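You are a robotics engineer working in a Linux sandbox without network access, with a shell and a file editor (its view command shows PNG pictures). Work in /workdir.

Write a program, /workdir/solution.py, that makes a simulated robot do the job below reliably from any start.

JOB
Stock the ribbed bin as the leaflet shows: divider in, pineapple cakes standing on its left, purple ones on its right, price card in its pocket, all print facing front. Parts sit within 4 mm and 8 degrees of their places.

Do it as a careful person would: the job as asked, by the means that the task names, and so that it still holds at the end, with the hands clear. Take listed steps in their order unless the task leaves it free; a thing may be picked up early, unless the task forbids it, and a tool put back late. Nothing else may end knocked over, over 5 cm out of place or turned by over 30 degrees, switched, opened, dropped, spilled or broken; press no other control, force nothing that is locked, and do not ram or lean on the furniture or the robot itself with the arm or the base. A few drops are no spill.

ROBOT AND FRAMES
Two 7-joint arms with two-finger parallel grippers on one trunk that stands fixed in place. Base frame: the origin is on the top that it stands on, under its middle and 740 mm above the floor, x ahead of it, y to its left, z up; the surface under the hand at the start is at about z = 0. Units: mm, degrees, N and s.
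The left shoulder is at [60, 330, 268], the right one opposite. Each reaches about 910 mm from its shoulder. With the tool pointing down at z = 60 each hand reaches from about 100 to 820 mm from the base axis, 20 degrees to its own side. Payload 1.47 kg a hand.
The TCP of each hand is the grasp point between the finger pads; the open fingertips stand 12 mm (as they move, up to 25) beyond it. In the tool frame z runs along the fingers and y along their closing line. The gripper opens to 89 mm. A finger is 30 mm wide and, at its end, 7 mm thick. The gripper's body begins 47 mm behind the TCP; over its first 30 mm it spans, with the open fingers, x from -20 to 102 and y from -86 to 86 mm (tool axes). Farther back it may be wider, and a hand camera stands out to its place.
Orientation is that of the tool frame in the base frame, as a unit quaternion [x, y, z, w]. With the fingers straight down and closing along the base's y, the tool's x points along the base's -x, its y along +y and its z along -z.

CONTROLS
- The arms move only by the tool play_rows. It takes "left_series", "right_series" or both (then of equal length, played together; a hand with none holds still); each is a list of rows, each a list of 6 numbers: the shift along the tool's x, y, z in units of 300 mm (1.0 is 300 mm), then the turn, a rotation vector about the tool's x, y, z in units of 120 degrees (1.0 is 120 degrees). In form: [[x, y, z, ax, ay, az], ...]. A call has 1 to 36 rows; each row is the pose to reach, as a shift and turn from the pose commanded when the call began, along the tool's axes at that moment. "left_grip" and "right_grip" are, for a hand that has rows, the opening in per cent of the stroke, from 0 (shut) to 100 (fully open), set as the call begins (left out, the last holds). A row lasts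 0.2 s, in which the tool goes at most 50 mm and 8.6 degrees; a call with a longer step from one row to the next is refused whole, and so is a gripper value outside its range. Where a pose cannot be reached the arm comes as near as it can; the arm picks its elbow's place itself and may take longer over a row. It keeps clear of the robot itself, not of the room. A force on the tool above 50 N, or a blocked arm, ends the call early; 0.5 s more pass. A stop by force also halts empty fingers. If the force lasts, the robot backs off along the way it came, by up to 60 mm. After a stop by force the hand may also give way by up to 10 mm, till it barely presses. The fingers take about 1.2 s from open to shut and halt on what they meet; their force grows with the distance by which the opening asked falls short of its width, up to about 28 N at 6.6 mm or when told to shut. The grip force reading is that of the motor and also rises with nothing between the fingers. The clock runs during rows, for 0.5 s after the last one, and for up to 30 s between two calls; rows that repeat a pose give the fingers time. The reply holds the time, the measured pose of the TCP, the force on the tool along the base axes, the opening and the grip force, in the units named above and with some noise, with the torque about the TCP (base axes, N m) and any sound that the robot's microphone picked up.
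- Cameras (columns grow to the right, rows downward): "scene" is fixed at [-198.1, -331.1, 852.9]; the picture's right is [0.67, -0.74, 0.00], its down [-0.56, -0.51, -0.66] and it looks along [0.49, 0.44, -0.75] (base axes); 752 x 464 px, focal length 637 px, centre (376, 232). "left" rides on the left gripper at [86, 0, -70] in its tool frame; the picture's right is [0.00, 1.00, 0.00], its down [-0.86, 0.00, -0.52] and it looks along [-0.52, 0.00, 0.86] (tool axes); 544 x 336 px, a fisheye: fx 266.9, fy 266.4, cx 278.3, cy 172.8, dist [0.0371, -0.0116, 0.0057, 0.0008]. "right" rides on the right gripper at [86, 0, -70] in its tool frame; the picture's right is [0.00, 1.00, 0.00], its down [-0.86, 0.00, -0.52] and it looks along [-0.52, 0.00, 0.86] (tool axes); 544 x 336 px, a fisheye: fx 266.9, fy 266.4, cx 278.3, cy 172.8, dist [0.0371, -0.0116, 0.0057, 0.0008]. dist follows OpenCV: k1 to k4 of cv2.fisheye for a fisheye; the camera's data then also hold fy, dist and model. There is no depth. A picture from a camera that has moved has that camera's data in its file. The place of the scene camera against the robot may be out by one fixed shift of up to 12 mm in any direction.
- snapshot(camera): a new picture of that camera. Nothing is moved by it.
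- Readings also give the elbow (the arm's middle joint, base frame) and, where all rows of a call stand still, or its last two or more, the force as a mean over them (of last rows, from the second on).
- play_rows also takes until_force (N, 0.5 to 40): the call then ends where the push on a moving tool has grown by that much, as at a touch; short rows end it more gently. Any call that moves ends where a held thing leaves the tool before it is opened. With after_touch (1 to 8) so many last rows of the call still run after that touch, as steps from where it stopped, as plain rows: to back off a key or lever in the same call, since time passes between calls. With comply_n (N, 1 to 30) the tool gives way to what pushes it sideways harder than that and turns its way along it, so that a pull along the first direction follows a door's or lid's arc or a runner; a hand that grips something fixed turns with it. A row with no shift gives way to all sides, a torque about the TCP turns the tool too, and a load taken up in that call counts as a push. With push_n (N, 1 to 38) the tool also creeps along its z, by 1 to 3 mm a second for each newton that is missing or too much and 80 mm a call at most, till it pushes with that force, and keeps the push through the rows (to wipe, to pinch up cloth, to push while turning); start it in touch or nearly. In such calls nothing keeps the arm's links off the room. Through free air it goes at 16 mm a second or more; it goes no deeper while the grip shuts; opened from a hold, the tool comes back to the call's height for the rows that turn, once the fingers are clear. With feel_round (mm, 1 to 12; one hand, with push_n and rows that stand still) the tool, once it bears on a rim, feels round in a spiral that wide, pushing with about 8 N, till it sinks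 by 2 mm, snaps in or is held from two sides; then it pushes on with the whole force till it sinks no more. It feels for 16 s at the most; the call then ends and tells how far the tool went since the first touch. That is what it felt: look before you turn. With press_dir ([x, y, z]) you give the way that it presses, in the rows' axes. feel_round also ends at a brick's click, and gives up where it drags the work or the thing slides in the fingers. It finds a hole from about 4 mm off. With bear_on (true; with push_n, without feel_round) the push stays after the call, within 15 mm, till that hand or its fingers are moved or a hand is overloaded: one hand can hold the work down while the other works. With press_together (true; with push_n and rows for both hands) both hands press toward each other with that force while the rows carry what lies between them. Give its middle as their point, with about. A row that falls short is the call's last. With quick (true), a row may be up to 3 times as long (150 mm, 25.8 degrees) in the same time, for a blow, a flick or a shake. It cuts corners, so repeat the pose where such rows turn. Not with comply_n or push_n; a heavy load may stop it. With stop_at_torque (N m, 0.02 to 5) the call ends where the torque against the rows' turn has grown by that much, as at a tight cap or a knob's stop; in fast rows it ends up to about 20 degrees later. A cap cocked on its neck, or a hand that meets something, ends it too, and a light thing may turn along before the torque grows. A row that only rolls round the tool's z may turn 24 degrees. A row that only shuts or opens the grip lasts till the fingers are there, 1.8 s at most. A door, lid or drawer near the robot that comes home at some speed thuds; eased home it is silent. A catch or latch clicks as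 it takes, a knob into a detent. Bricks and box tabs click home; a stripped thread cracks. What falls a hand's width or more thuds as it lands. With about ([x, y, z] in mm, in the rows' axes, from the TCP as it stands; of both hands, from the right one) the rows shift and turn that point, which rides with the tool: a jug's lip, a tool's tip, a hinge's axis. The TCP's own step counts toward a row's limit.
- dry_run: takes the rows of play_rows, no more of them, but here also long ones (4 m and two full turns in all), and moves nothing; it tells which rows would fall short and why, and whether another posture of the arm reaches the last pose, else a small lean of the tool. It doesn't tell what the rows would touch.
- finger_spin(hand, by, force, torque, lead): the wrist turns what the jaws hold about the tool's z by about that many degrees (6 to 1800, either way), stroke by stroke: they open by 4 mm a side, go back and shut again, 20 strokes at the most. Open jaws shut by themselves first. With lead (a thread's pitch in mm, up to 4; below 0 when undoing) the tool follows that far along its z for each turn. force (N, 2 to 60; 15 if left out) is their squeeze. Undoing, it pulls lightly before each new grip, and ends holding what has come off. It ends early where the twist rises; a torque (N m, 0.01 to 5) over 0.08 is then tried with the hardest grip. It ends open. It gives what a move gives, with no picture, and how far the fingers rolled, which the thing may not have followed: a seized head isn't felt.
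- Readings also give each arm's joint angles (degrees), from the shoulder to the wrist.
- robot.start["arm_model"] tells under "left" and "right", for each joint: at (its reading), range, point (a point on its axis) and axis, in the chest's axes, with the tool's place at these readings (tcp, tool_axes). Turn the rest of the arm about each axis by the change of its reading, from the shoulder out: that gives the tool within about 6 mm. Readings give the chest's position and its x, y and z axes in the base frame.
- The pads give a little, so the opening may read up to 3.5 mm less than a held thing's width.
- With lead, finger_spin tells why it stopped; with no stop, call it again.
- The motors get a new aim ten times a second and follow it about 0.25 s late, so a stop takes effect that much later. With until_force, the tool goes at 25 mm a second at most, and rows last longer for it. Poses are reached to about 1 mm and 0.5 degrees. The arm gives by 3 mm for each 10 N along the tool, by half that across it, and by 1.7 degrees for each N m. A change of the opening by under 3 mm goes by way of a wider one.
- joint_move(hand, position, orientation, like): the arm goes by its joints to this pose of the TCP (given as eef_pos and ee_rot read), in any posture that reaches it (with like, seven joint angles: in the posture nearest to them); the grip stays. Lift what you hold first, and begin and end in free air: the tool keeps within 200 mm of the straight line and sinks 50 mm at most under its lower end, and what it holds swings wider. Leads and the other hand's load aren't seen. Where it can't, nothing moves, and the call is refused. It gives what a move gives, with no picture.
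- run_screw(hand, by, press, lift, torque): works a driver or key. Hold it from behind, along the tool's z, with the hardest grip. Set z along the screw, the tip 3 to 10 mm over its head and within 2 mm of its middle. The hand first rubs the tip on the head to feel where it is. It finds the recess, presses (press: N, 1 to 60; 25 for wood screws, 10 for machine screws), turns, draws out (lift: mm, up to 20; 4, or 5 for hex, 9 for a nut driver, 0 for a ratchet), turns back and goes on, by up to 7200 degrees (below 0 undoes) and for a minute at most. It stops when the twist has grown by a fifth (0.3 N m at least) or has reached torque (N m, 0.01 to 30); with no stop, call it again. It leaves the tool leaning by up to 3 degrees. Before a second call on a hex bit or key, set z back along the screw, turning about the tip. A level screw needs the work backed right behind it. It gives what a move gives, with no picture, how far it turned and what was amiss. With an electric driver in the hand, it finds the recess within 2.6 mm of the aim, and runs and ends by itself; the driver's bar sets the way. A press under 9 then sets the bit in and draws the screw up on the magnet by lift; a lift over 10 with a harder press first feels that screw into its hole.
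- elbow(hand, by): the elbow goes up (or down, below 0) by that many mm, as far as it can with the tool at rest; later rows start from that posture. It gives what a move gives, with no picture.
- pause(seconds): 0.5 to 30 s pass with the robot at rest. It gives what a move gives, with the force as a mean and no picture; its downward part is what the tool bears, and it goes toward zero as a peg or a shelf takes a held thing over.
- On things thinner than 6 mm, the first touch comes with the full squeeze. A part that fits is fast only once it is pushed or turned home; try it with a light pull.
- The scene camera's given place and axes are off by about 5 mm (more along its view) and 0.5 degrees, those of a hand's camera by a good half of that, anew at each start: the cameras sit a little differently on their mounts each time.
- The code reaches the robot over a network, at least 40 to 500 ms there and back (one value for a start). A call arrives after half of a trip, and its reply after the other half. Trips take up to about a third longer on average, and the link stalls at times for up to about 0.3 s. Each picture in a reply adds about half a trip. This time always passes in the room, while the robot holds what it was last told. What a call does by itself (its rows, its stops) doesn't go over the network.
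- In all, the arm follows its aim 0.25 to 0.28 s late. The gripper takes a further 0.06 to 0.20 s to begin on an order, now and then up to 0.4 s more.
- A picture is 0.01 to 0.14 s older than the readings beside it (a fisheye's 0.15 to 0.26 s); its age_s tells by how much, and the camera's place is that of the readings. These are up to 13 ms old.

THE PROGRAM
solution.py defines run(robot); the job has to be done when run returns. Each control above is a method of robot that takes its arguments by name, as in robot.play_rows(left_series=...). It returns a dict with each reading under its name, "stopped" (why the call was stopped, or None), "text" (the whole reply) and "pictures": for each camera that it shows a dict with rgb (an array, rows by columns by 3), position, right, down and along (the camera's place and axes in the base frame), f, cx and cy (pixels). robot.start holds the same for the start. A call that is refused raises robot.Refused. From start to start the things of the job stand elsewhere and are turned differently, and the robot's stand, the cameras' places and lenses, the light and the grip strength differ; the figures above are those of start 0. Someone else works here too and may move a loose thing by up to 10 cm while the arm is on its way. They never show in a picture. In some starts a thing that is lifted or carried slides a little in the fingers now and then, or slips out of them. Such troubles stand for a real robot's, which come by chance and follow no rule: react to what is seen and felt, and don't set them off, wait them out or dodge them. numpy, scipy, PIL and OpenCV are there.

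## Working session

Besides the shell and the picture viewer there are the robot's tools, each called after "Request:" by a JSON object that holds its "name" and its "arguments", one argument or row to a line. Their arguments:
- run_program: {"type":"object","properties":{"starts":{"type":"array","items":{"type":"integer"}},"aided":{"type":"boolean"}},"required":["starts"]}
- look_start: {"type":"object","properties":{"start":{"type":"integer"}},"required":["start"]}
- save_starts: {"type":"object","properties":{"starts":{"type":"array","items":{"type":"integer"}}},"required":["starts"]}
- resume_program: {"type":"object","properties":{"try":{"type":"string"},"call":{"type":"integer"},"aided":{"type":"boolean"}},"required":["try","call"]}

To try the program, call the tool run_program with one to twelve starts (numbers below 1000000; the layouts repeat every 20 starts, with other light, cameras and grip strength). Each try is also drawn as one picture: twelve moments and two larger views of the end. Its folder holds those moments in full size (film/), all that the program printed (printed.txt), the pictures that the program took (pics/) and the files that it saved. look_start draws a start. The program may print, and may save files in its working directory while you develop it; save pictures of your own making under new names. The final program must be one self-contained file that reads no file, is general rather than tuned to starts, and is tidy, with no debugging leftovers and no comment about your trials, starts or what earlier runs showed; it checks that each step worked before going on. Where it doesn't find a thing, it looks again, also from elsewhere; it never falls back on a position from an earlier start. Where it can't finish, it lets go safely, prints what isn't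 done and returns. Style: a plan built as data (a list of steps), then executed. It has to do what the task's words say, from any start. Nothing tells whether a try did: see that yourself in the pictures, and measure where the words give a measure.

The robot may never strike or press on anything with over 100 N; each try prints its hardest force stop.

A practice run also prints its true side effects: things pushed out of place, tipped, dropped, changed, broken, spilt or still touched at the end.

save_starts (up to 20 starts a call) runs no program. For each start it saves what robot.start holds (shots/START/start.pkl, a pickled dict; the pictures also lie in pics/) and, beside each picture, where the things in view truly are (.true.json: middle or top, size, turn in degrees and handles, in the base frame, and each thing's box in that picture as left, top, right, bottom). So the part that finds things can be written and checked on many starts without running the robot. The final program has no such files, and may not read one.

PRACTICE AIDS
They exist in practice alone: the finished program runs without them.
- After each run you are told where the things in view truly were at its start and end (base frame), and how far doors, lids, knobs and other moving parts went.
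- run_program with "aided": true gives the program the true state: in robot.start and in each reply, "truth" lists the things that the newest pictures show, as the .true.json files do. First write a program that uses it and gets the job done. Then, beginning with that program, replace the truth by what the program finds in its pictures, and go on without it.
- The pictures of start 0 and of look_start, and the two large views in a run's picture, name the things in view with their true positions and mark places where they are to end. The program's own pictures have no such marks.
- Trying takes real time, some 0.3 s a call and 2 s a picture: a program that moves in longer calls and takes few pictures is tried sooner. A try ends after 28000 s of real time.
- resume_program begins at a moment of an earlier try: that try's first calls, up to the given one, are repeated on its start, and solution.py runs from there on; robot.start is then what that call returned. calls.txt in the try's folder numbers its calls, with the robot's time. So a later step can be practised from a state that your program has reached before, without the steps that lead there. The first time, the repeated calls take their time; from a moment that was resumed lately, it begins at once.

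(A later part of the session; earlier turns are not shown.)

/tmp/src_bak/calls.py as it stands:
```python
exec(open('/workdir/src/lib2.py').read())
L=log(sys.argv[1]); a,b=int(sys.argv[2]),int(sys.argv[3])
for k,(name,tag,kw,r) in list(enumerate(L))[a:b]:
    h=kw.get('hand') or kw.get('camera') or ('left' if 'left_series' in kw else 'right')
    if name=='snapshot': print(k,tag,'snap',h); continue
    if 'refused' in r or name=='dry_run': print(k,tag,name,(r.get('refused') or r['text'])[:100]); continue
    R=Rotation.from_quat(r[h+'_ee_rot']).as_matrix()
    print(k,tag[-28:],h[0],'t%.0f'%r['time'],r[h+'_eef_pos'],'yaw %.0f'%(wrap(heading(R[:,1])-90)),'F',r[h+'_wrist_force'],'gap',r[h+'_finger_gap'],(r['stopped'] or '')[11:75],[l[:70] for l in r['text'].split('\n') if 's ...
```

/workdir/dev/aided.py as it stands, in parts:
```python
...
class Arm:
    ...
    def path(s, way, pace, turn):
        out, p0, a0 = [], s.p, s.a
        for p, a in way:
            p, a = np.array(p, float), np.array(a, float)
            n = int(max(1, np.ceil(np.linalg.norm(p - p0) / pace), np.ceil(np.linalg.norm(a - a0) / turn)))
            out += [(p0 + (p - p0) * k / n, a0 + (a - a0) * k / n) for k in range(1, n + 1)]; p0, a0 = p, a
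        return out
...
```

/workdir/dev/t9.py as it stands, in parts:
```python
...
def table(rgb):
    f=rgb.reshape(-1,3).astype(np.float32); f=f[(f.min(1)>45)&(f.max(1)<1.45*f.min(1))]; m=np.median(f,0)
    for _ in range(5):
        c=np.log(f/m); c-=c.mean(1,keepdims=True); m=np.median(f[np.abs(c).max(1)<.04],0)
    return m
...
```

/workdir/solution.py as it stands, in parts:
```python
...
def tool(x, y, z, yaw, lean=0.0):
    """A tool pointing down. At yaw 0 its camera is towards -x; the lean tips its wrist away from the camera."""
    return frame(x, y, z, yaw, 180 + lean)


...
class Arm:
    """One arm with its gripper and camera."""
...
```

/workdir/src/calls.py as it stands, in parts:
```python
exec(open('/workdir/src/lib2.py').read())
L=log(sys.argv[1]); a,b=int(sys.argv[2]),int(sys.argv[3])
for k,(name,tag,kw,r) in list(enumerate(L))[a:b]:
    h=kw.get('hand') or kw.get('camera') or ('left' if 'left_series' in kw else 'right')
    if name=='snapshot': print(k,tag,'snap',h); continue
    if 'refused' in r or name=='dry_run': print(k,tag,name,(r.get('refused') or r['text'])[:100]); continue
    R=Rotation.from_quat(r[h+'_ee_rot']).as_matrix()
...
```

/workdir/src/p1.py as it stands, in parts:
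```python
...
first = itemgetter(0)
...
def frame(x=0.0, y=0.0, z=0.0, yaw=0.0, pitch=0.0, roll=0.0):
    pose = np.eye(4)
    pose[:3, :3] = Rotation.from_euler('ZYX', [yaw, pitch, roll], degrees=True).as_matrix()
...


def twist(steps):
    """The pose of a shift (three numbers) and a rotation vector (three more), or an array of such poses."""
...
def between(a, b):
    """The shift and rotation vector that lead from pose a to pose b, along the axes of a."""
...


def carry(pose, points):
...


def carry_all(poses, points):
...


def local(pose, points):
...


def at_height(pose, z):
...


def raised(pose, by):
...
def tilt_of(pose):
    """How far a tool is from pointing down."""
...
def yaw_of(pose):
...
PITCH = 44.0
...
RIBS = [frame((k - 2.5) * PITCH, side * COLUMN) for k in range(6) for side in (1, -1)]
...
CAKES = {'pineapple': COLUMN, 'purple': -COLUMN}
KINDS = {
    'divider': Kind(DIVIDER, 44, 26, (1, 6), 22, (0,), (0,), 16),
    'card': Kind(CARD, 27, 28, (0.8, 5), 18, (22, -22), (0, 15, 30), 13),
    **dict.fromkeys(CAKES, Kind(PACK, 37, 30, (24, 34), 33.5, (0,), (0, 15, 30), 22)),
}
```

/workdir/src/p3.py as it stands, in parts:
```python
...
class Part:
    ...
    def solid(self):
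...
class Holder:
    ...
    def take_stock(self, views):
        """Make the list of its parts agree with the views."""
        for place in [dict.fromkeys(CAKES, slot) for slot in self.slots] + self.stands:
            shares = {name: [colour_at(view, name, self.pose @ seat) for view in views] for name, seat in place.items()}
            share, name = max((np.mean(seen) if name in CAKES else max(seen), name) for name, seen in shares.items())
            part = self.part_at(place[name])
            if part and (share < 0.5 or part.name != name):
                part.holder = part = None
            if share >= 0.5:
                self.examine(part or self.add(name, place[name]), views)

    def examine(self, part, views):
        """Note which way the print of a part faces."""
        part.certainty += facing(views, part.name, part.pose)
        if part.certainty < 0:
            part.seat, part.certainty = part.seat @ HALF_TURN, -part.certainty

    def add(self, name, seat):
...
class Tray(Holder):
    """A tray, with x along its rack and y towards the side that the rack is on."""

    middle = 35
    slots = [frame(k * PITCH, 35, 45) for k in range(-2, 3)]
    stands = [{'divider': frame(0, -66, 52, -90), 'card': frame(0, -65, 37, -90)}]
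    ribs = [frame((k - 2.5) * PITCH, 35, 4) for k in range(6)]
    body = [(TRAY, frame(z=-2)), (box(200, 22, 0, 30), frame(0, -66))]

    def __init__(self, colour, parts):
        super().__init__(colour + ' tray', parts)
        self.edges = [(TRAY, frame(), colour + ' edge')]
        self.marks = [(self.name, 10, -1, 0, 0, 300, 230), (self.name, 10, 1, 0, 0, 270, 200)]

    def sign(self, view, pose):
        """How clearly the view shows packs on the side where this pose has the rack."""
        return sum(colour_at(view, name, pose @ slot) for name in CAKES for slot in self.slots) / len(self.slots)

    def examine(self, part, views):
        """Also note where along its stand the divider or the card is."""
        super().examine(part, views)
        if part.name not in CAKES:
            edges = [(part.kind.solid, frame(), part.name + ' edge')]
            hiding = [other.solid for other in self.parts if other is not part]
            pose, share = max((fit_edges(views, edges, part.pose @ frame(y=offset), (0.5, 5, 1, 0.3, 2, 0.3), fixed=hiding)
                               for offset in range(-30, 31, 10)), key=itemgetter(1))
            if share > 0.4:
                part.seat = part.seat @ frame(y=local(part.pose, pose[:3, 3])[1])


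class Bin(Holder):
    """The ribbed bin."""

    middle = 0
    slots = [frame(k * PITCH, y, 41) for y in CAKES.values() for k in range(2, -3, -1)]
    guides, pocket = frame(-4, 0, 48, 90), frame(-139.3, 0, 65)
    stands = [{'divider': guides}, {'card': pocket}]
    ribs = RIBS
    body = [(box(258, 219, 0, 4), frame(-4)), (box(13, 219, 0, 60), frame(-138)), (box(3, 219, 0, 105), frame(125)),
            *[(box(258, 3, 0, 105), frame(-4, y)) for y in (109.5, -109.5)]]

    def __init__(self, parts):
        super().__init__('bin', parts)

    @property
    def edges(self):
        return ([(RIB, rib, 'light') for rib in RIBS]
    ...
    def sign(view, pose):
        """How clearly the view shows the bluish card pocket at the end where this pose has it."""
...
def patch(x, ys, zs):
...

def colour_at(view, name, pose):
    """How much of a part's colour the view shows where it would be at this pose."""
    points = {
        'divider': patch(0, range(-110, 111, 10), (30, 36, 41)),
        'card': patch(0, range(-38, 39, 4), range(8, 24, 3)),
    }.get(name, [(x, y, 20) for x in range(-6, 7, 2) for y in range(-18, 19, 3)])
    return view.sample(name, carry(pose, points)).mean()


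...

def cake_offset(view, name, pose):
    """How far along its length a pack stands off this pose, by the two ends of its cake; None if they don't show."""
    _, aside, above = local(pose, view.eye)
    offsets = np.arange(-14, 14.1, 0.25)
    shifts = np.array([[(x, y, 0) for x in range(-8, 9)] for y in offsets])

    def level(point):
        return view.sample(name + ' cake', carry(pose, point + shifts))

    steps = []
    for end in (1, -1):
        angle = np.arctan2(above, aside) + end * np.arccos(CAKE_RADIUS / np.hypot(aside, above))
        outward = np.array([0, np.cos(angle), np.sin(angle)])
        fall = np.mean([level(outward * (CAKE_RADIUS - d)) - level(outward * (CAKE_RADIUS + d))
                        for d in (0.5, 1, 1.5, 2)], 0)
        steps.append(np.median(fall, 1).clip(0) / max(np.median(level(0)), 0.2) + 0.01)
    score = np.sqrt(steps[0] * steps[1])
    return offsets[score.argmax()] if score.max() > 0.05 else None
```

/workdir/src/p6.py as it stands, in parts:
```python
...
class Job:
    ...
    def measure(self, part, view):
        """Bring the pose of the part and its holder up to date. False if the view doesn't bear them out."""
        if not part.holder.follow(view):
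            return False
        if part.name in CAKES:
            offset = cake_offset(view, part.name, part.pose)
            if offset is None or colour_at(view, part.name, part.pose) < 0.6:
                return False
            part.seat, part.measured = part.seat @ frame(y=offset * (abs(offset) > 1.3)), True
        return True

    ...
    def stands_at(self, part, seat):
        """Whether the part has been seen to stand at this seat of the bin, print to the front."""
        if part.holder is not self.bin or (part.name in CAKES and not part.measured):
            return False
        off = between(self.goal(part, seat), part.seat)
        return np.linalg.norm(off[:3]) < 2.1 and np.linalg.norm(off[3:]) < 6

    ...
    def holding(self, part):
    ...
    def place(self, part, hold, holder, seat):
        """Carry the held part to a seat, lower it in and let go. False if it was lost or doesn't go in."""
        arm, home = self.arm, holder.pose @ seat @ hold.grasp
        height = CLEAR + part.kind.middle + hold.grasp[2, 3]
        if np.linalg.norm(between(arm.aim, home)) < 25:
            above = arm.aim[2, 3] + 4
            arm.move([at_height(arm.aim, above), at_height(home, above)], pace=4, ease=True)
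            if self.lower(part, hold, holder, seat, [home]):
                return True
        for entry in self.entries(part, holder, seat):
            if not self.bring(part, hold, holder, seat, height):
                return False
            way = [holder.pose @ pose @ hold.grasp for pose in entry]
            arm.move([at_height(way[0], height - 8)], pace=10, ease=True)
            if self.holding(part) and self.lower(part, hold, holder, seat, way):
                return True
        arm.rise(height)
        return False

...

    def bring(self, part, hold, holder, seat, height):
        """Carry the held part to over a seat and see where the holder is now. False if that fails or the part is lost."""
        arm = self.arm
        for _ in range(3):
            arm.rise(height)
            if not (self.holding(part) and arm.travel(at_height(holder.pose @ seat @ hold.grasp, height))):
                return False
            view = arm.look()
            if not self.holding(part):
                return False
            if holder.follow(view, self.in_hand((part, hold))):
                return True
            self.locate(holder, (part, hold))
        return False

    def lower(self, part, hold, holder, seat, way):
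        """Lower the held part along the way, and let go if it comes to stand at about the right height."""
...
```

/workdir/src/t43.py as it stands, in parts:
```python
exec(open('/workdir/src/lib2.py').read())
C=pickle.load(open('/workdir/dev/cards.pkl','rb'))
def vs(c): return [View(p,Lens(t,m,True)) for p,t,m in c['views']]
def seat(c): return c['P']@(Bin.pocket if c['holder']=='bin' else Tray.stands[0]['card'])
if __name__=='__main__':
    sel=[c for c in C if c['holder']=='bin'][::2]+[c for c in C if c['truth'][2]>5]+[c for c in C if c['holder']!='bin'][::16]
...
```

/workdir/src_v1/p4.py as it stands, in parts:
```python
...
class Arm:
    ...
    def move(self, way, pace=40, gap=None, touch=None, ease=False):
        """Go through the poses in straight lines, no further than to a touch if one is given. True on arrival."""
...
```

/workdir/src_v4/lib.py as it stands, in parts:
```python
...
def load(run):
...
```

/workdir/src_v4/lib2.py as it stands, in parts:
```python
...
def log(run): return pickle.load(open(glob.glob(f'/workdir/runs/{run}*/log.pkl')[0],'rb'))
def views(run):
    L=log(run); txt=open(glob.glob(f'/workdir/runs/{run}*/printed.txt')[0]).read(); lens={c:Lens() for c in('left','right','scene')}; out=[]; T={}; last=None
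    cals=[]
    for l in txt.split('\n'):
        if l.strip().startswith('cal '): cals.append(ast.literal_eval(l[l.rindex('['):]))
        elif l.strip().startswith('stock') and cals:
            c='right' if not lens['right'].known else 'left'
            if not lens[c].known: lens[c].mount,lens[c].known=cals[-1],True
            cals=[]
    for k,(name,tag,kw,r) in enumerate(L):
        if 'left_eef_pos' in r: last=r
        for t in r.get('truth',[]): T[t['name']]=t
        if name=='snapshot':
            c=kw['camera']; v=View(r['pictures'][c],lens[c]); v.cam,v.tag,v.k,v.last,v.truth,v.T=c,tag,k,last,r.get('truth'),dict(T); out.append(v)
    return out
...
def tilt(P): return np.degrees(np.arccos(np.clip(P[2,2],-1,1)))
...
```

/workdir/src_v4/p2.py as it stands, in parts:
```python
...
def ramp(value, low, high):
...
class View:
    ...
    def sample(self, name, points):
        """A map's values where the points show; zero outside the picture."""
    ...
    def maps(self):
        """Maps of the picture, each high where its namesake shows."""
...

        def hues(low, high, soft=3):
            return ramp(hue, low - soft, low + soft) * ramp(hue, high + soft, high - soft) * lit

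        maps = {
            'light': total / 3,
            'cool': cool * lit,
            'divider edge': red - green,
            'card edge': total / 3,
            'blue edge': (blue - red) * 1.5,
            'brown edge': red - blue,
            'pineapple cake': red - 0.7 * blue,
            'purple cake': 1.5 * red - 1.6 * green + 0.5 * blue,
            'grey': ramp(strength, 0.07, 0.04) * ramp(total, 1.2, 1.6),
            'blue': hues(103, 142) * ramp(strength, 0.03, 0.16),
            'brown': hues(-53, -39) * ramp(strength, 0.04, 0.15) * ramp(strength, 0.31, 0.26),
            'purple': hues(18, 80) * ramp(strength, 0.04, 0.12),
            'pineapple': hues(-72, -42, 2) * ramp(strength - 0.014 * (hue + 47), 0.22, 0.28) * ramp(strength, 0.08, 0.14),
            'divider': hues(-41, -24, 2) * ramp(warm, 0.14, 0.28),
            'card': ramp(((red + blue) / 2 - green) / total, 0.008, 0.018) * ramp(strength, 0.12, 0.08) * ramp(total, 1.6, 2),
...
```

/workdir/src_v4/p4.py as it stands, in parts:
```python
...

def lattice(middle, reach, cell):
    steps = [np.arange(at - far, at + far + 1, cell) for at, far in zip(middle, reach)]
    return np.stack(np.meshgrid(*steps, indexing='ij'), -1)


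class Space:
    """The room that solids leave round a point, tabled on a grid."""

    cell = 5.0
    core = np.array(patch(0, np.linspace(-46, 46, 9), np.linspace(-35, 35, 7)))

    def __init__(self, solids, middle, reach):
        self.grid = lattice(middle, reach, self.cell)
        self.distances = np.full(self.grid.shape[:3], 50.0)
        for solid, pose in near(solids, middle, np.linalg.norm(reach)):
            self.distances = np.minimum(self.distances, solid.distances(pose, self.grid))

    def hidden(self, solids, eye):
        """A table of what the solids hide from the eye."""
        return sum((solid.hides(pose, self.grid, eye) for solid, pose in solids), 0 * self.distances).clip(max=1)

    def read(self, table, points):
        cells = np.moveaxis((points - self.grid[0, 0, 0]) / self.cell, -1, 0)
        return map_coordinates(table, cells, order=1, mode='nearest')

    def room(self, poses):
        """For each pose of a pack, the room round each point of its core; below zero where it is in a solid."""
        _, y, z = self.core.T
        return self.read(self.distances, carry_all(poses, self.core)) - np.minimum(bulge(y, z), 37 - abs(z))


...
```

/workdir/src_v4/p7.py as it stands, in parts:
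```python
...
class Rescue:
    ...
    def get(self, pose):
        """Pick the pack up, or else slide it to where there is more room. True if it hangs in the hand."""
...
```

View /workdir/v/a.png

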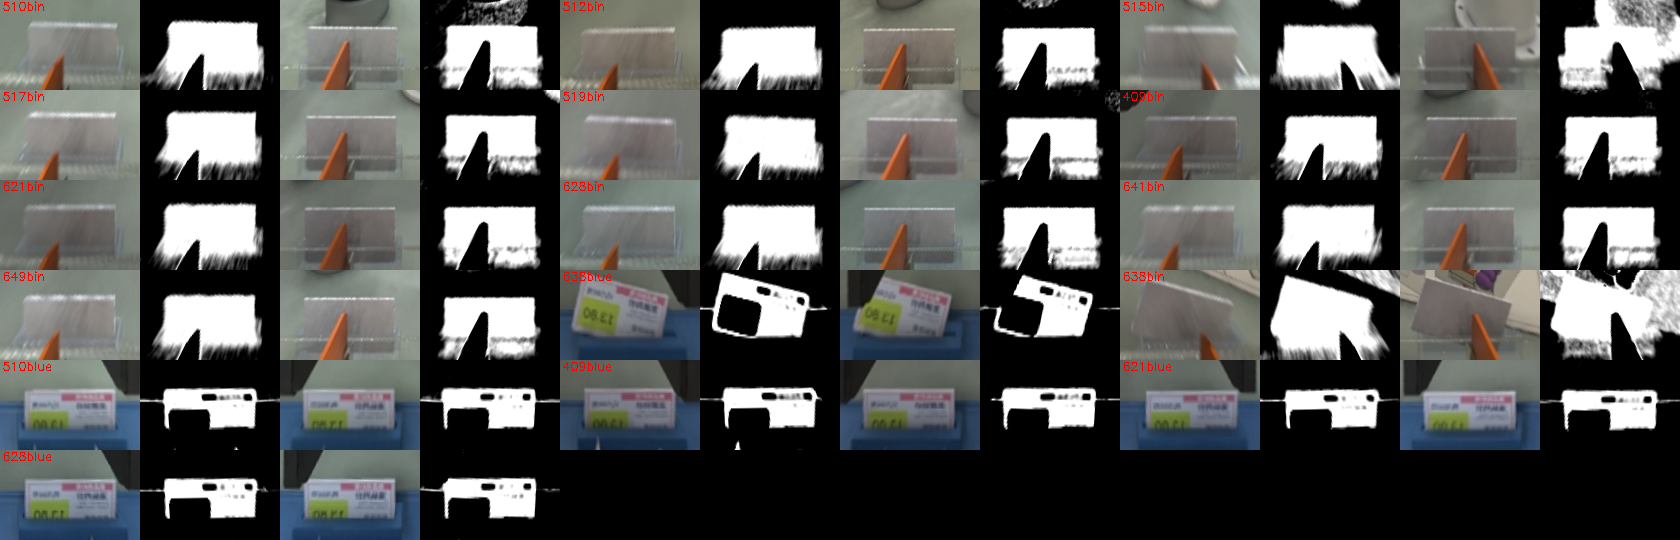

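```bash
cd /workdir/src; cat > t44.py <<'E'
exec(open('/workdir/src/t43.py').read().split("if __name__")[0])
def stance(views, name, pose):
    """How the divider or the card stands off this pose in its own plane: its shift along, its rise and its tilt."""
    _, half, top = KINDS[name].solid.corners.max(0)
    rim = np.array(patch(0, np.linspace(4 - half, half - 4, 16), [top]) + patch(0, (-half, half), np.linspace(2, top - 4, 6)))
    outward = (abs(rim) == [1, half, top]) * np.sign(rim)
    best = np.array([0, 0, 8.0])
    for reach, cell in (((30, 10, 24), 2), ((3, 3, 3), 0.5)):
        steps = lattice(best if cell < 1 else (0, 8, 0), np.array(reach) - 1 + cell/2, cell).reshape(-1, 3)
        poses = pose @ twist(np.pad(steps, ((0, 0), (1, 2))))
        score = sum(side * view.sample(MAP, carry_all(poses, rim - side * depth * outward)).mean(1)
                    for view in views for side in (1, -1) for depth in (1.5, 3))
        best = steps[score.argmax()]
    return best, score.max() / len(views) / 2
MAP=sys.argv[1]
def tint(v):
    red, green, blue = cv2.split((cv2.GaussianBlur(v.rgb, (0, 0), 0.6) + 2) / v.lens.table.astype(np.float32)); total=red+green+blue
    v.maps['tint']=np.float32(ramp(((red+blue)/2-green)/total,0,0.04)*ramp(total,1.4,1.8))
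R={'bin':[],'blue':[]}
for c in C:
    V=vs(c); [tint(v) for v in V]; t=time.time(); b,s=stance(V,'card',seat(c)); tr=local(seat(c),c['truth'][0])
    R[c['holder']].append([*(b-[tr[1],tr[2],0]),s,tr[1]])
    if c['truth'][2]>5 or abs(b[2])>2 or abs(b[0]-tr[1])>2 or b[1]>3.5: print(c['run'],c['holder'],b,round(s,2),tr.round(1),c['truth'][2],round(time.time()-t,2))
for k,r in R.items(): r=np.array(r); print(k,len(r),'mean',r.mean(0).round(2),'sd',r.std(0).round(2),'min',r.min(0).round(2),'max',r.max(0).round(2))
E
python t44.py card; python t44.py tint
```

```text
023_start510 bin [1.75 4.75 0.75] 0.71 [-1.3  1.4  0. ] 0 0.23
023_start512 bin [-1.75  0.75  0.75] 0.86 [0.7 0.8 0. ] 0 0.28
023_start517 bin [0.75 4.25 0.75] 0.78 [-0.7 -0.6  0. ] 0 0.26
027_start638 blue [ -9.25  16.25 -14.25] 0.71 [ 3. -9.  9.] 14 0.27
027_start638 bin [ -8.25  12.25 -16.25] 0.56 [ 0.4 -9.3 11. ] 17 0.23
bin 19 mean [ 0.35  2.2  -0.7   0.8  -0.68] sd [0.97 1.11 3.71 0.1  2.17] min [ -2.56   0.25 -16.25   0.56  -9.28] max [1.69 4.75 1.25 0.94 1.54]
blue 64 mean [-0.23  0.65 -0.3   0.88 -0.06] sd [0.55 1.04 1.79 0.03 1.15] min [ -1.25  -1.75 -14.25   0.71  -9.  ] max [1.25 7.25 0.75 0.93 1.  ]
023_start510 bin [ 1.75  3.75 -0.25] 0.31 [-1.3  1.4  0. ] 0 0.26
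023_start511 bin [0.75 3.75 0.75] 0.35 [-0.7 -0.4  0. ] 0 0.19
023_start517 bin [0.25 3.75 0.25] 0.35 [-0.7 -0.6  0. ] 0 0.17
027_start638 blue [ -9.25  15.25 -14.25] 0.54 [ 3. -9.  9.] 14 0.3
027_start638 bin [ -8.75  10.75 -15.75] 0.32 [ 0.4 -9.3 11. ] 17 0.36
bin 19 mean [ 0.32  1.91 -0.72  0.35 -0.68] sd [0.78 1.11 3.57 0.05 2.17] min [ -1.56  -0.25 -15.75   0.23  -9.28] max [1.62 3.75 0.75 0.44 1.54]
blue 64 mean [-0.3  -0.13 -0.83  0.54 -0.06] sd [0.55 1.1  1.73 0.04 1.15] min [ -1.25  -2.75 -14.25   0.3   -9.  ] max [1.25 6.25 0.25 0.63 1.  ]
```

```bash
cd /workdir/src; python - <<'E'
p=open('p4.py').read()
a,b=p.index("def lattice("),p.index("class Space:")
lat=p[a:b]; p=p[:a]+p[b:]; open('p4.py','w').write(p)
p=open('p3.py').read()
a,b=p.index("    def examine(self, part, views):\n        \"\"\"Also note"),p.index("class Bin(")
p=p[:a].rstrip()+"\n\n\n"+p[b:]
p=p.replace('''                self.examine(part or self.add(name, place[name]), views)

    def examine(self, part, views):
        """Note which way the print of a part faces."""
''','''                self.examine(part or self.add(name, place[name]), place[name], views)

    def examine(self, part, seat, views):
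        """Note which way the print of a part faces and, if it can shift or tilt at its seat, how it stands."""
        if part.name in self.unsteady:
            upright = frame(*seat[:3, 3], yaw_of(part.seat))
            part.seat = upright @ stance(views, part.name, self.pose @ upright)
''')
p=p.replace('''    ribs = [frame((k - 2.5) * PITCH, 35, 4) for k in range(6)]
''','''    unsteady = ('divider', 'card')
    ribs = [frame((k - 2.5) * PITCH, 35, 4) for k in range(6)]
''').replace('''    ribs = RIBS
''','''    unsteady = ('card',)
    ribs = RIBS
''')
p=p.replace('''def colour_at(''',lat+'''def colour_at(''')
p=p.replace('''def cake_offset(''','''def stance(views, name, pose):
    """How the divider or the card stands off this pose in its own plane: shifted along, or tilted onto a corner."""
    corners = KINDS[name].solid.corners
    _, half, top = corners.max(0)
    rim = np.array(patch(0, np.linspace(4 - half, half - 4, 16), [top]) + patch(0, (-half, half), np.linspace(2, top - 4, 6)))
    outward, best = np.sign(rim) * (abs(rim) == corners.max(0)), (0, 8, 0)
    for reach, cell in (((30, 10, 24), 2), ((2, 2, 2), 0.5)):
        steps = lattice(best, reach, cell).reshape(-1, 3)
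        poses = pose @ twist(np.pad(steps, ((0, 0), (1, 2))))
        best = steps[np.argmax(sum(np.sign(depth) * view.sample(name, carry_all(poses, rim - depth * outward)).sum(1)
                                   for view in views for depth in (-3, -1.5, 1.5, 3)))]
    off = frame(y=best[0], roll=best[2] * (abs(best[2]) > 4))
    return raised(off, -top - carry(off, corners)[:, 2].min())


def cake_offset(''')
open('p3.py','w').write(p)
p=open('p2.py').read()
p=p.replace("            'card edge': total / 3,\n",""); open('p2.py','w').write(p)
p=open('p6.py').read()
p=p.replace("        return np.linalg.norm(off[:3]) < 2.1 and","        return np.linalg.norm(off[:3]) < (2.1 if part.name in CAKES else 4) and")
a,b=p.index("        if np.linalg.norm(between(arm.aim, home)) < 25:"),p.index("    def bring(")
p=p[:a]+'''        if part.name in CAKES and np.linalg.norm(between(arm.aim, home)) < 25:
            above = arm.aim[2, 3] + 4
            arm.move([at_height(arm.aim, above), at_height(home, above)], pace=4, ease=True)
            if self.lower(part, hold, holder, seat, [home]):
                return True
        if not self.bring(part, hold, holder, seat, height):
            return False
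        way = [holder.pose @ frame(x, 0, z) @ seat @ hold.grasp for x, z in self.entry(part, holder)]
        arm.move([at_height(way[0], height - 8)], pace=10, ease=True)
        return self.holding(part) and self.lower(part, hold, holder, seat, way)

    def entry(self, part, holder):
        """The way in, as offsets along the holder and up. The divider is lined up against the back wall first."""
        if part.name == 'divider' and holder is self.bin:
            return [(-8, 86), (6, 84), (4.8, 80)]
        return [(0, 20)]

'''+p[b:]
open('p6.py','w').write(p)
E
cat > t45.py <<'E'
exec(open('/workdir/src/lib2.py').read())
import os
src=open('/workdir/src/p3.py').read(); f=src[src.index('def cake_offset('):]
exec(f.replace('cake_offset','wide').replace('np.arange(-14, 14.1, 0.25)','np.arange(-30, 30.1, 0.25)'))
def vals(t): return [x for k,x in t.items() if k not in('box','size','name','boxes')]
E,D=[],[]
for d in sorted(glob.glob('/workdir/runs/02[367]_*')):
    run=os.path.basename(d); V=views(run); prev=None
    for v in V:
        if not v.truth: continue
        if 'study' in v.tag and prev is not None and v.k-prev.k==3 and 'brown cake tray' in v.T and 'bin divider' in v.T:
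            hv=vals(v.T['brown cake tray']); dv=vals(v.T['bin divider']); P=frame(*hv[0][:2],0,hv[1]-90)@Tray.stands[0]['divider']
            tcp=(np.array(prev.last[v.cam+'_eef_pos'])+v.last[v.cam+'_eef_pos'])/2
            if np.linalg.norm(P[:3,3]-dv[0])<35 and np.linalg.norm(tcp[:2]-hv[0][:2])<60:
                o=stance([prev,v],'divider',P); D.append([o[1,3]-local(P,dv[0])[1],o[2,3],o[1,3]])
        prev=v
        if not (v.tag.endswith('hover.look') or v.tag=='look'): continue
        tcp=np.array(v.last[v.cam+'_eef_pos']); packs=[t for t in v.truth if 'pack' in t['name']]
        if not packs: continue
        t=min(packs,key=lambda t:np.linalg.norm(np.array(vals(t)[0])[:2]-tcp[:2])); m,turn,*_=vals(t)
        if np.linalg.norm(np.array(m)[:2]-tcp[:2])>45 or m[2]>50: continue
        P=frame(*m,turn+90); name='purple' if 'purple' in t['name'] else 'pineapple'
        a,b=cake_offset(v,name,P),wide(v,name,P); c=wide(v,name,P@frame(y=20)) ; e=wide(v,name,P@frame(y=-20))
        E.append([np.nan if x is None else x for x in(a,b,c,e)])
        if a is None or a!=b or abs(a)>3 or c is None or e is None or abs(c+20-a)>2.5 or abs(e-20-a)>2.5: print(run,v.k,name,m,a,b,c,e)
E=np.array(E);print(len(E),np.nanmean(E,0),np.nanstd(E,0)); D=np.array(D); print(len(D),D.mean(0),D.std(0),abs(D).max(0))
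E
python t45.py 2>&1 | tail -30
```

```text
350 [  0.09071429   0.09071429 -19.90357143  20.12571429] [0.66425538 0.66425538 0.69397002 0.68939636]
32 [-0.22237109  0.          0.84375   ] [0.61696384 0.         3.4875616 ] [ 1.26968563  0.         15.5       ]
```

```bash
cd /workdir/src; sed -i 's/np.arange(-30, 30.1, 0.25)/np.arange(-44, 44.1, 0.25)/; s/frame(y=20)/frame(y=38)/; s/frame(y=-20)/frame(y=-38)/; s/c+20/c+38/; s/e-20/e-38/' t45.py; python t45.py 2>&1 | tail -30
```

```text
350 [  0.09071429   0.09071429 -37.90857143  38.15      ] [0.66425538 0.66425538 0.74632296 0.7358183 ]
32 [-0.22237109  0.          0.84375   ] [0.61696384 0.         3.4875616 ] [ 1.26968563  0.         15.5       ]
```

```bash
cd /workdir/src; python - <<'E'
p=open('p3.py').read()
p=p.replace('np.arange(-14, 14.1, 0.25)','np.arange(-44, 44.1, 0.25)'); open('p3.py','w').write(p)
p=open('p6.py').read()
p=p.replace("colour_at(view, part.name, part.pose) < 0.6:","colour_at(view, part.name, part.pose @ frame(y=offset)) < 0.6:"); open('p6.py','w').write(p)
E
cat > t46.py <<'E'
exec(open('/workdir/src/lib2.py').read())
import os
for d in sorted(glob.glob('/workdir/runs/0[12][0-9]_*')):
    if not os.path.exists(d+'/log.pkl'): continue
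    L=pickle.load(open(d+'/log.pkl','rb')); out=[]
    if len(L[0])!=4: continue
    for k,(name,tag,kw,r) in enumerate(L):
        if name=='play_rows' and kw.get('until_force')==5 and ('lower' in tag or 'place' in tag):
            h='left' if 'left_series' in kw else 'right'; g=r[h+'_finger_gap']
            out.append(('%s%d'%('' if g>20 else 'D' if g>2.2 else 'C',round(r[h+'_eef_pos'][2])))+('' if r['stopped'] else '*'))
        if 'left the tool' in (r.get('stopped') or ''): out.append('SLIP')
    if out: print(os.path.basename(d)[:3],os.path.basename(d)[9:],' '.join(out))
E
python t46.py | cut -c1-150
```

```text
017 314 SLIP SLIP
018 400 D72 85* 70 71 74 72 89 72 75 76 72 C94
018 401 D74 86* 72 SLIP 76 71 71 85* 71 70 71 70 C112 C122 C116 C116 C89 C89 C89 C89
018 402 D77 86* 71 76 71 70 86* 71 SLIP
018 403 D75 85* 72 71 71 71 86* 71 71 71 70 C94
018 404 D74 86* 71 71 70 70 87* 70 71 71 72 C93
018 405 D75 85* 71 70 70 70 86* 72 71 71 71 C93
018 406 D74 86* 71 70 71 71 86* 71 70 70 72 C93
018 407 D73 85* 70 71 71 72 86* 71 72 71 71 C93
018 408 D73 85* 73 71 70 70 86* 71 71 71 71 C93
018 409 D74 86* 71 71 71 71 85* 72 71 71 71 C110 C110 C110 C110 C65 C94
021 410 D75
021 411 D74 75 SLIP
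021 412 D74 86* 71 71 71
021 413 D74 85* 70
022 410 D75 78 86* 71 71 86 71 72 80 86*
022 411 D74 SLIP SLIP
022 412 D75 86* 71 71 71
022 413 D74 76 85* 71 73 70 71 72 86 86* 84 71 73 72 SLIP
023 510 D76 86* 71 74 71 71 86* 71 77 72 71 C92
023 511 D73 85* 71 72 71 70 88 72 71 72 71 C110 C93
023 512 D74 86* 70 72 70 70 85* 70 71 71 71 C93
023 513 D74 86* 79 76 71 SLIP SLIP SLIP SLIP SLIP
023 514 D74 85* 71 71 71 74 86* 71 71 76 71 71 C93
023 515 D74 86* 76 70 73 77 SLIP 86* 72 71 70 70 C114 C96
023 516 D77 86* 71 71 SLIP 72 71 86* 78 71 76 78 C93
023 517 D74 85* 71 70 71 72 87* 70 71 72 70 C96
023 518 D73 85* 72 70 71 71 86* 70 71 72 71 C93
023 519 D74 86* 71 81 79 SLIP 76 85* 71 74 76 71 C93
024 402 D74 74 80 71 77 86* 77 71 75 70 C94
024 406 D74 86*
024 409 D73 86* 72 70 71 71 86* 76 71 71 71 75 71 C92
024 410 D75
024 411 D74 76 86* 70 72 70 71
024 413 D74 87* 74 72 71 76 71 71 86* 88 71 71 71 72 76 70 C110 C109 C93
026 621 D126 D121 D118 D114 D94 D72 85* 71 70 70 77 87* 171 170 169 166 78 76 72 71 69 C96
026 624 D73 172 169 168 167 78 86* 171 168 165 164 80 76 71 71 145 145 71 71 87* 145 145 145 145 75 145 145 145 145 74 SLIP 144 144 144 144 74 145 145
026 628 D100 D100 D100 D100 D103 D96
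026 633 D74 86* 71 70 70 70 72 71 178 176 174 172 83 86* 171 169 166 165 78 72 71 71 71 C149 C111 C113 C85 C86 C70 C110 C96
026 638 D168 D120 D120 D120 D124 D122 D119 D118
027 624 D76 172 170 85* 86* 170 169 165 78 71 74 72 145 144 157 75 80 86* 78 70 70 158 155 147 83 152 150 146 80 71
027 628 D74 85* 71 SLIP 71 SLIP 71 71 86* 71 71 150 150 175 81 72 172 168 167 80 72 75 C116 C118 C96
027 638 D73 86* 72 71 70 72 70 87* 72 72 73 71 71 C96
027 641 D74 86* 72 154 151 148 82 71 71 71 71 70 86* 145 145 170 76 86* 71 71 71 C93
027 646 SLIP D75 171 170 87* 172 169 168 78 72 69 71 145 145 158 76 74 86* 77 72 156 151 145 82 150 147 140 80 85 76 SLIP 72 C108 C114 C92
027 649 D73 86* 78 79 70 71 172 172 172 75 85* 71 70 70 172 71 71 72 C109 C98
```

```bash
cd /workdir/src; cat > t47.py <<'E'
exec(open('/workdir/src/lib2.py').read())
import os
def vals(t): return [x for k,x in t.items() if k not in('box','size','name','boxes')]
def pose(r,h):
    P=frame(*r[h+'_eef_pos']); P[:3,:3]=Rotation.from_quat(r[h+'_ee_rot']).as_matrix(); return P
for d in sorted(glob.glob('/workdir/runs/0[12][0-9]_*')):
    if not os.path.exists(d+'/log.pkl') or not any(x in d for x in sys.argv[1:]): continue
    L=pickle.load(open(d+'/log.pkl','rb')); T={}
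    if len(L[0])!=4: continue
    for k,(name,tag,kw,r) in enumerate(L):
        for t in r.get('truth',[]): T[t['name']]=t
        if name=='play_rows' and kw.get('until_force')==5 and ('lower' in tag or 'place' in tag) and 'ribbed cake bin' in T:
            h='left' if 'left_series' in kw else 'right'; g=r[h+'_finger_gap']
            if g>2.2 or g<.5: continue
            b=vals(T['ribbed cake bin']); B=frame(*b[0][:2],0,b[1]+90)@frame(8.5); P=pose(r,h); P0=pose(L[k-1][3],h); Q=np.linalg.inv(B)@P; Q0=np.linalg.inv(B)@P0
            if abs(Q[0,3]+139)>15: continue
            lean=np.degrees(np.arcsin(Q[0,2])); 
            print(os.path.basename(d)[:3],os.path.basename(d)[9:],h[0],'tcp',Q[:3,3].round(1),'before',Q0[:2,3].round(1),'yaw %.1f lean %.1f tilt %.0f'%(yaw_of(Q),lean,tilt_of(Q)),'F',(np.array(r[h+'_wrist_force'])@B[:3,:3]).round(1),'card',vals(T['sleeved price card'])[2],'base',P[:2,3].round())
E
python t47.py 018_ 023_ 024_ 026_ 027_ | cut -c1-170
```

```text
018 400 r tcp [-139.4  -20.4   94. ] before [-139.7  -21.2] yaw 89.7 lean -0.2 tilt 0 F [-0.6 -2.3  1.6] card 0 base [130. 108.]
018 401 r tcp [-139.   -21.4  112. ] before [-140.5  -21.1] yaw -88.5 lean 0.1 tilt 0 F [ 1.6 -0.5 -0.1] card 0 base [225. 118.]
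018 401 r tcp [-140.2  -22.5  121.5] before [-139.7  -20.8] yaw -87.9 lean 0.1 tilt 0 F [ 0.1 -0.4  0.3] card 4 base [224. 117.]
018 401 r tcp [-138.   -22.1  115.6] before [-139.4  -21.9] yaw -88.1 lean 0.2 tilt 0 F [ 1.4 -0.4  1.2] card 4 base [226. 117.]
018 401 r tcp [-138.2  -22.   115.5] before [-139.7  -22. ] yaw -88.2 lean 0.3 tilt 0 F [0.  0.6 0.9] card 4 base [226. 117.]
018 403 r tcp [-139.5  -23.3   93.5] before [-138.6  -23.1] yaw -90.1 lean -0.0 tilt 0 F [0.2 0.1 0.6] card 0 base [188. 104.]
018 404 r tcp [-138.7  -21.    92.7] before [-138.1  -21. ] yaw -90.2 lean -0.0 tilt 0 F [-1.9 -0.5  0.5] card 0 base [219. 138.]
018 405 l tcp [-140.   -21.7   93. ] before [-139.2  -21.6] yaw 89.6 lean 0.1 tilt 0 F [-0.6 -0.1  0.8] card 0 base [151. 156.]
018 406 r tcp [-139.   -23.6   92.6] before [-139.4  -24.2] yaw -88.8 lean 0.0 tilt 0 F [0.3 0.3 0.9] card 0 base [222. 108.]
018 407 r tcp [-139.   -21.9   92.7] before [-139.4  -22.6] yaw -88.8 lean 0.1 tilt 0 F [-0.5 -0.4  2.2] card 0 base [201. 114.]
018 408 r tcp [-139.   -24.6   93.1] before [-138.8  -24.4] yaw -89.2 lean -0.2 tilt 0 F [-1.9  0.5  1.3] card 0 base [204. 154.]
018 409 r tcp [-138.9  -22.   109.9] before [-139.2  -22.7] yaw 90.8 lean 0.0 tilt 0 F [ 0.1 -1.2  0.2] card 0 base [172. 130.]
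018 409 r tcp [-138.9  -21.4  110.4] before [-139.   -21.6] yaw 91.0 lean 0.0 tilt 0 F [-0.4 -0.3 -0.3] card 0 base [172. 131.]
018 409 r tcp [-138.8  -21.6  109.9] before [-139.1  -21.9] yaw 90.9 lean 0.0 tilt 0 F [ 0.6 -0.   0.6] card 0 base [172. 131.]
018 409 r tcp [-138.6  -23.1  109.6] before [-139.   -22.9] yaw 90.8 lean 0.1 tilt 0 F [ 0.5 -0.2 -0.3] card 0 base [172. 130.]
018 409 l tcp [-139.4  -21.7   93.5] before [-139.6  -21.7] yaw 89.3 lean 0.1 tilt 0 F [ 1.8 -1.   1.6] card 0 base [171. 131.]
023 510 r tcp [-140.5  -21.1   92.1] before [-140.   -21.2] yaw -90.5 lean 0.0 tilt 0 F [ 0.5 -0.2  1.4] card 0 base [136.  44.]
023 511 r tcp [-139.8  -22.8  110.2] before [-139.9  -23.2] yaw -89.9 lean -0.2 tilt 0 F [ 0.2 -1.  -0.6] card 0 base [108. -14.]
023 511 r tcp [-139.8  -22.9   92.8] before [-140.2  -22.9] yaw -89.9 lean -0.2 tilt 0 F [-0.2  0.   0.4] card 0 base [108. -14.]
023 512 r tcp [-138.4  -21.6   92.7] before [-139.   -22.6] yaw -89.8 lean -0.0 tilt 0 F [ 0.5 -0.2  1. ] card 0 base [187.  77.]
023 514 l tcp [-139.4  -22.7   92.8] before [-139.3  -22.8] yaw 90.1 lean 0.2 tilt 0 F [-0.8  0.4  1.2] card 1 base [127. 153.]
023 515 l tcp [-139.5  -22.9  114.3] before [-139.7  -22.6] yaw -90.3 lean 0.1 tilt 15 F [-0.7  0.7 -0.5] card 0 base [147. 195.]
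023 515 l tcp [-139.6  -22.6   96.2] before [-139.4  -22.9] yaw -90.3 lean 0.1 tilt 15 F [-0.7  0.3  1.5] card 0 base [147. 195.]
023 516 r tcp [-139.5  -21.8   93. ] before [-140.   -22.7] yaw -89.8 lean 0.2 tilt 0 F [-1.1  0.9  1.3] card 0 base [227. 135.]
023 517 r tcp [-140.6  -22.4   96.5] before [-140.   -23.4] yaw -90.0 lean 0.2 tilt 15 F [ 0.2 -0.5  1.1] card 0 base [230. 200.]
023 518 r tcp [-139.9  -21.3   92.9] before [-139.1  -22.7] yaw -90.4 lean -0.1 tilt 0 F [0.3 0.1 0.8] card 0 base [455. 212.]
023 519 r tcp [-139.4  -21.7   93.3] before [-139.   -21.6] yaw -90.7 lean -0.1 tilt 0 F [-0.2  0.1  0.3] card 0 base [179. -53.]
024 402 r tcp [-139.2  -23.3   93.5] before [-139.8  -23.5] yaw -89.8 lean 0.1 tilt 0 F [-1.2  0.3  1.3] card 0 base [232. -33.]
024 409 r tcp [-139.   -22.2   92.3] before [-139.9  -22.7] yaw 90.1 lean -0.0 tilt 0 F [0.3 0.1 1.3] card 0 base [172. 131.]
024 413 r tcp [-140.1  -23.1  110.4] before [-139.6  -24.7] yaw -89.5 lean -0.0 tilt 0 F [ 0.7  0.1 -0.4] card 0 base [229. -74.]
024 413 r tcp [-140.   -22.8  108.9] before [-139.7  -23.1] yaw -90.0 lean 0.2 tilt 0 F [ 0.1 -0.   0.6] card 0 base [229. -74.]
024 413 r tcp [-139.9  -23.6   93. ] before [-139.8  -24. ] yaw -89.9 lean 0.1 tilt 0 F [-0.1 -0.4  1.2] card 0 base [230. -75.]
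026 621 r tcp [-139.2  -22.2   96.4] before [-140.3  -21.3] yaw -89.8 lean -0.1 tilt 0 F [ 0.5  2.6 -0.1] card 2 base [226. 116.]
026 633 r tcp [-139.3  -22.1  110.6] before [-139.1  -22.8] yaw -89.8 lean -0.1 tilt 1 F [-1.8  0.1  0. ] card 5 base [230. -73.]
026 633 r tcp [-139.4  -22.4  112.9] before [-139.8  -21.1] yaw -90.6 lean -0.1 tilt 0 F [-0.6 -0.   0.4] card 5 base [230. -76.]
026 633 r tcp [-139.2   22.3  109.8] before [-138.9   22.6] yaw -90.5 lean 0.2 tilt 0 F [-0.5  0.3 -1.2] card 3 base [227. -31.]
026 633 r tcp [-139.5   22.2   96.2] before [-139.7   21.5] yaw -90.5 lean 0.2 tilt 0 F [-0.4 -0.4  0.4] card 2 base [227. -31.]
027 628 r tcp [-138.9  -20.4  115.5] before [-139.3  -21.3] yaw -89.5 lean -0.2 tilt 15 F [-0.2 -0.3 -0.2] card 0 base [199. 158.]
027 628 r tcp [-142.7  -15.5  118.3] before [-141.6  -15.3] yaw -89.5 lean -0.3 tilt 15 F [0.1 0.  0.4] card 0 base [196. 164.]
027 628 r tcp [-139.1  -23.6   96.2] before [-139.2  -23.5] yaw -90.0 lean -0.0 tilt 15 F [-0.4  0.8  1.1] card 0 base [199. 155.]
027 638 r tcp [-138.8  -24.6   95.6] before [-138.7  -24.8] yaw -89.6 lean 0.0 tilt 0 F [0.4 0.6 0.9] card 14 base [442. 211.]
027 641 r tcp [-139.2  -23.3   92.6] before [-139.  -24.] yaw -89.9 lean 0.2 tilt 0 F [1.  0.5 1.1] card 0 base [229. 114.]
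027 646 r tcp [-140.   -23.2  108. ] before [-139.9  -22.3] yaw -90.0 lean 0.1 tilt 0 F [-0.3  0.9  0. ] card 0 base [224. 110.]
027 646 r tcp [-139.2  -17.4  113.9] before [-140.1  -17.9] yaw -90.0 lean 0.2 tilt 0 F [ 0.5 -0.9  0.6] card 0 base [224. 116.]
027 646 r tcp [-140.1  -23.9   92.5] before [-139.6  -25.2] yaw -90.0 lean 0.2 tilt 0 F [0.3 0.8 0.7] card 0 base [224. 108.]
027 649 r tcp [-139.5  -22.   109.4] before [-140.8  -22.7] yaw 90.1 lean 0.2 tilt 0 F [-0.7 -0.  -0.4] card 3 base [174. 129.]
027 649 r tcp [-140.   -22.2   97.9] before [-138.5  -23.7] yaw 90.2 lean 0.0 tilt 0 F [ 0.6 -0.1  1.1] card 3 base [174. 129.]
```

```bash
cd /workdir/src; python calls.py 027_start641 488 500 | cut -c1-150; grep -n '' ../runs/027_start641/calls.txt | sed -n '490,498p' | cut -c1-150; ls *.py | tr '\n' ' '
```

```text
488 pick.grip.move r t733 [364.0, -194.9, 64.7] yaw 180 F [-0.3, -1.0, 0.3] gap 1.5  
489 _place.place.bring.rise.move r t735 [364.5, -195.3, 184.8] yaw -180 F [-0.2, -0.4, -0.6] gap 1.5  
490 _place.place.bring.travel r t737 [228.5, 115.1, 184.8] yaw -95 F [0.4, 0.5, 0.0] gap 1.5  
491 _place.place.bring.look.move r t738 [229.4, 114.6, 184.9] yaw -95 F [0.1, -0.1, -0.2] gap 1.5  
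492 _place.place.bring.look snap right
493 _place.place.move r t740 [228.9, 113.5, 177.9] yaw -95 F [0.2, -0.2, 0.2] gap 1.5  
494 _place.place.lower.move r t745 [228.8, 114.2, 92.6] yaw -95 F [1.0, 0.4, 1.1] gap 1.5 row 19 (right hand): the force on the tool changed by as muc
495 _place.place.lower.grip.move r t746 [228.8, 114.1, 92.3] yaw -95 F [-0.5, -0.3, 0.5] gap 11.9  
496 _place.place.lower.rise.move r t748 [228.8, 113.8, 185.4] yaw -95 F [0.0, 0.3, 0.6] gap 11.9  
497 eview.study.look_from.travel r t749 [303.7, 129.9, 200.6] yaw -95 F [0.6, 0.0, 0.9] gap 11.9  
498 ew.study.look_from.look.move r t751 [303.5, 129.6, 200.2] yaw -95 F [-0.4, 0.8, -0.5] gap 88.4  
499 review.study.look_from.look snap right
490:490 737.3 s joint_move
491:491 738.4 s play_rows
492:492 738.5 s snapshot
493:493 740.1 s play_rows
494:494 744.7 s play_rows
495:495 745.7 s play_rows
496:496 747.9 s play_rows
497:497 749.0 s joint_move
498:498 751.0 s play_rows
calls.py drop.py drop2.py ev.py ev2.py ev3.py ev4.py fake.py lib.py lib2.py lib3.py mkcard.py mkset.py only_survey.py p1.py p2.py p3.py p4.py p5.py p6.py p7.py p8.py replay.py spy.py state.py t1.py t10.py t11.py t12.py t13.py t14.py t15.py t15b.py t16.py t17.py t18.py t19.py t2.py t20.py t21.py t22.py t23.py t24.py t25.py t26.py t27.py t28.py t29.py t3.py t30.py t31.py t32.py t33.py t34.py t35.py t36.py t37.py t4.py t40.py t41.py t42.py t43.py t44.py t45.py t46.py t47.py t5.py t6.py t7.py t8.py t9.py x1.py x2.py 
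```

```bash
cd /workdir/src; cat > x3.py <<'E'


def run(robot):
    arm = Arm(robot, 'right'); arm.opening = 0
    B = frame(361, 126, 0, -5) @ frame(8.5)
    base = tool(228.9, 113.9, 115, yaw_of(arm.pose))
    arm.move([base], pace=10, ease=True)
    def probe(dx, dy):
        p = base.copy(); p[:3, 3] += B[:3, :3] @ [dx, dy, 0]
        arm.move([at_height(arm.aim, 115), p, p], pace=5, ease=True); a = local(B, arm.pose[:3, 3])
        ok = arm.move([at_height(p, 103)], pace=1.5, touch=2.5); b = local(B, arm.pose[:3, 3])
        print('%+.1f %+.1f' % (dx, dy), a.round(1), b.round(1), ok, (arm.force @ B[:3, :3]).round(1))
    for dx in (0, -.7, -1.4, -2.1, -2.8, -3.5, .7, 1.4, 2.1, 2.8, 3.5): probe(dx, 0)
    for dy in (1, 2, 3, 4, -1, -2, -3, -4): probe(0, dy)
    probe(0, 0)
E
cat p[1-5].py x3.py > ../solution.py
```

```text
(no output)
```

Request:
{"name": "resume_program", "arguments": {
  "try": "027_start641",
  "call": 493,
  "aided": true
}}

```text
start 641: the program ran to its end; ended at 812 s after 41 calls; force stops 0; side effects: face card is still touched; picture: runs/028_start641/film.png
truly, at the start (base frame, mm): ribbed cake bin middle [356.0, 127.0, 53.0], turned -95.0 degrees; bin divider middle [382.0, 504.0, 52.0], turned -93.0 degrees; sleeved price card middle [385.0, -195.0, 37.0], turned -180.0 degrees; purple yam cake pack middle [289.0, 407.0, 45.0], turned -93.0 degrees; pineapple cake pack middle [333.0, 405.0, 45.0], turned -93.0 degrees; pineapple cake pack middle [377.0, 403.0, 45.0], turned 87.0 degrees; purple yam cake pack middle [421.0, 401.0, 45.0], turned -93.0 degrees; pineapple cake pack middle [465.0, 399.0, 45.0], turned -93.0 degrees; purple yam cake pack middle [297.0, -95.0, 45.0], turned 90.0 degrees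; pineapple cake pack middle [341.0, -95.0, 45.0], turned -90.0 degrees; purple yam cake pack middle [385.0, -95.0, 45.0], turned -90.0 degrees; pineapple cake pack middle [429.0, -95.0, 45.0], turned -90.0 degrees; purple yam cake pack middle [473.0, -95.0, 45.0], turned -90.0 degrees; brown cake tray middle [379.0, 438.0, 23.0], turned -93.0 degrees; blue cake tray middle [385.0, -130.0, 23.0], turned -90.0 degrees; cake display leaflet middle [626.0, 140.0, 133.0], turned -90.0 degrees
truly, at the end (base frame, mm): ribbed cake bin middle [361.0, 127.0, 53.0], turned -95.0 degrees; bin divider middle [366.0, 126.0, 48.0], turned -95.0 degrees; sleeved price card middle [231.0, 136.0, 81.0], turned -95.0 degrees; purple yam cake pack middle [322.0, 74.0, 41.0], turned -95.0 degrees; pineapple cake pack middle [375.0, 179.0, 41.0], turned -95.0 degrees; pineapple cake pack middle [331.0, 182.0, 41.0], turned -95.0 degrees; purple yam cake pack middle [278.0, 78.0, 41.0], turned -95.0 degrees; pineapple cake pack middle [287.0, 186.0, 41.0], turned -95.0 degrees; purple yam cake pack middle [452.0, 65.0, 41.0], turned -95.0 degrees; pineapple cake pack middle [463.0, 172.0, 41.0], turned -95.0 degrees; purple yam cake pack middle [366.0, 69.0, 41.0], turned -95.0 degrees; pineapple cake pack middle [419.0, 175.0, 41.0], turned -95.0 degrees; purple yam cake pack middle [409.0, 68.0, 41.0], turned -95.0 degrees; brown cake tray middle [379.0, 438.0, 23.0], turned -93.0 degrees; blue cake tray middle [385.0, -130.0, 23.0], turned -90.0 degrees; cake display leaflet middle [626.0, 140.0, 133.0], turned -90.0 degrees
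+0.0 +0.0 [-139.6  -23.5  115.1] [-139.3  -22.6  109.6] False [0.1 2.5 0.9]
-0.7 +0.0 [-140.2  -24.1  114.7] [-139.9  -23.7  111.5] False [0.2 1.5 0.8]
-1.4 +0.0 [-139.6  -24.4  115.5] [-140.4  -23.2  110.4] False [-0.7  1.1  0.3]
-2.1 +0.0 [-140.9  -24.9  114.9] [-140.2  -23.8  111.5] False [1.1 0.6 0.6]
-2.8 +0.0 [-142.9  -24.3  115.4] [-142.6  -23.8  114.7] False [0.5 0.4 1.2]
-3.5 +0.0 [-142.6  -23.8  114.7] [-142.7  -23.   114.7] False [-1.1  0.1  0.8]
+0.7 +0.0 [-138.6  -24.8  114.5] [-138.7  -24.3  111.9] False [-0.5  1.   0.4]
+1.4 +0.0 [-137.4  -24.1  114.7] [-138.5  -23.8  111.4] False [-0.9 -0.2  0.5]
+2.1 +0.0 [-135.8  -24.   114.9] [-135.6  -23.3  114.8] False [-0.  -0.6  0. ]
+2.8 +0.0 [-136.5  -23.6  114.8] [-136.2  -24.   114.7] False [0.5 0.  0.8]
+3.5 +0.0 [-135.1  -23.3  114.6] [-135.3  -22.6  114.7] False [ 0.1 -0.5  0.6]
+0.0 +1.0 [-138.9  -23.6  114.8] [-139.1  -22.5  109.3] False [-0.3  1.3 -0.3]
+0.0 +2.0 [-139.6  -22.2  115.2] [-139.2  -22.1  107. ] False [-0.5  0.5  0.7]
+0.0 +3.0 [-139.5  -20.5  114.8] [-139.1  -21.   102.9] True [0.  0.9 0. ]
+0.0 +4.0 [-139.2  -19.9  114.7] [-138.9  -20.   109.6] False [-0.1 -0.7  0.1]
+0.0 -1.0 [-139.   -24.   115.1] [-138.8  -23.6  110.3] False [-0.3  0.9  0.3]
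+0.0 -2.0 [-139.3  -26.5  115.3] [-139.1  -25.5  112.9] False [0.3 2.5 0.7]
+0.0 -3.0 [-138.8  -27.8  114.5] [-138.8  -27.6  114.5] False [ 0.6 -1.4  0.4]
+0.0 -4.0 [-139.8  -27.8  115.5] [-139.8  -27.4  114.6] False [0.9 0.4 0.2]
+0.0 +0.0 [-138.7  -23.4  114.9] [-139.   -23.1  109. ] False [-0.1  1.5 -0.3]
```

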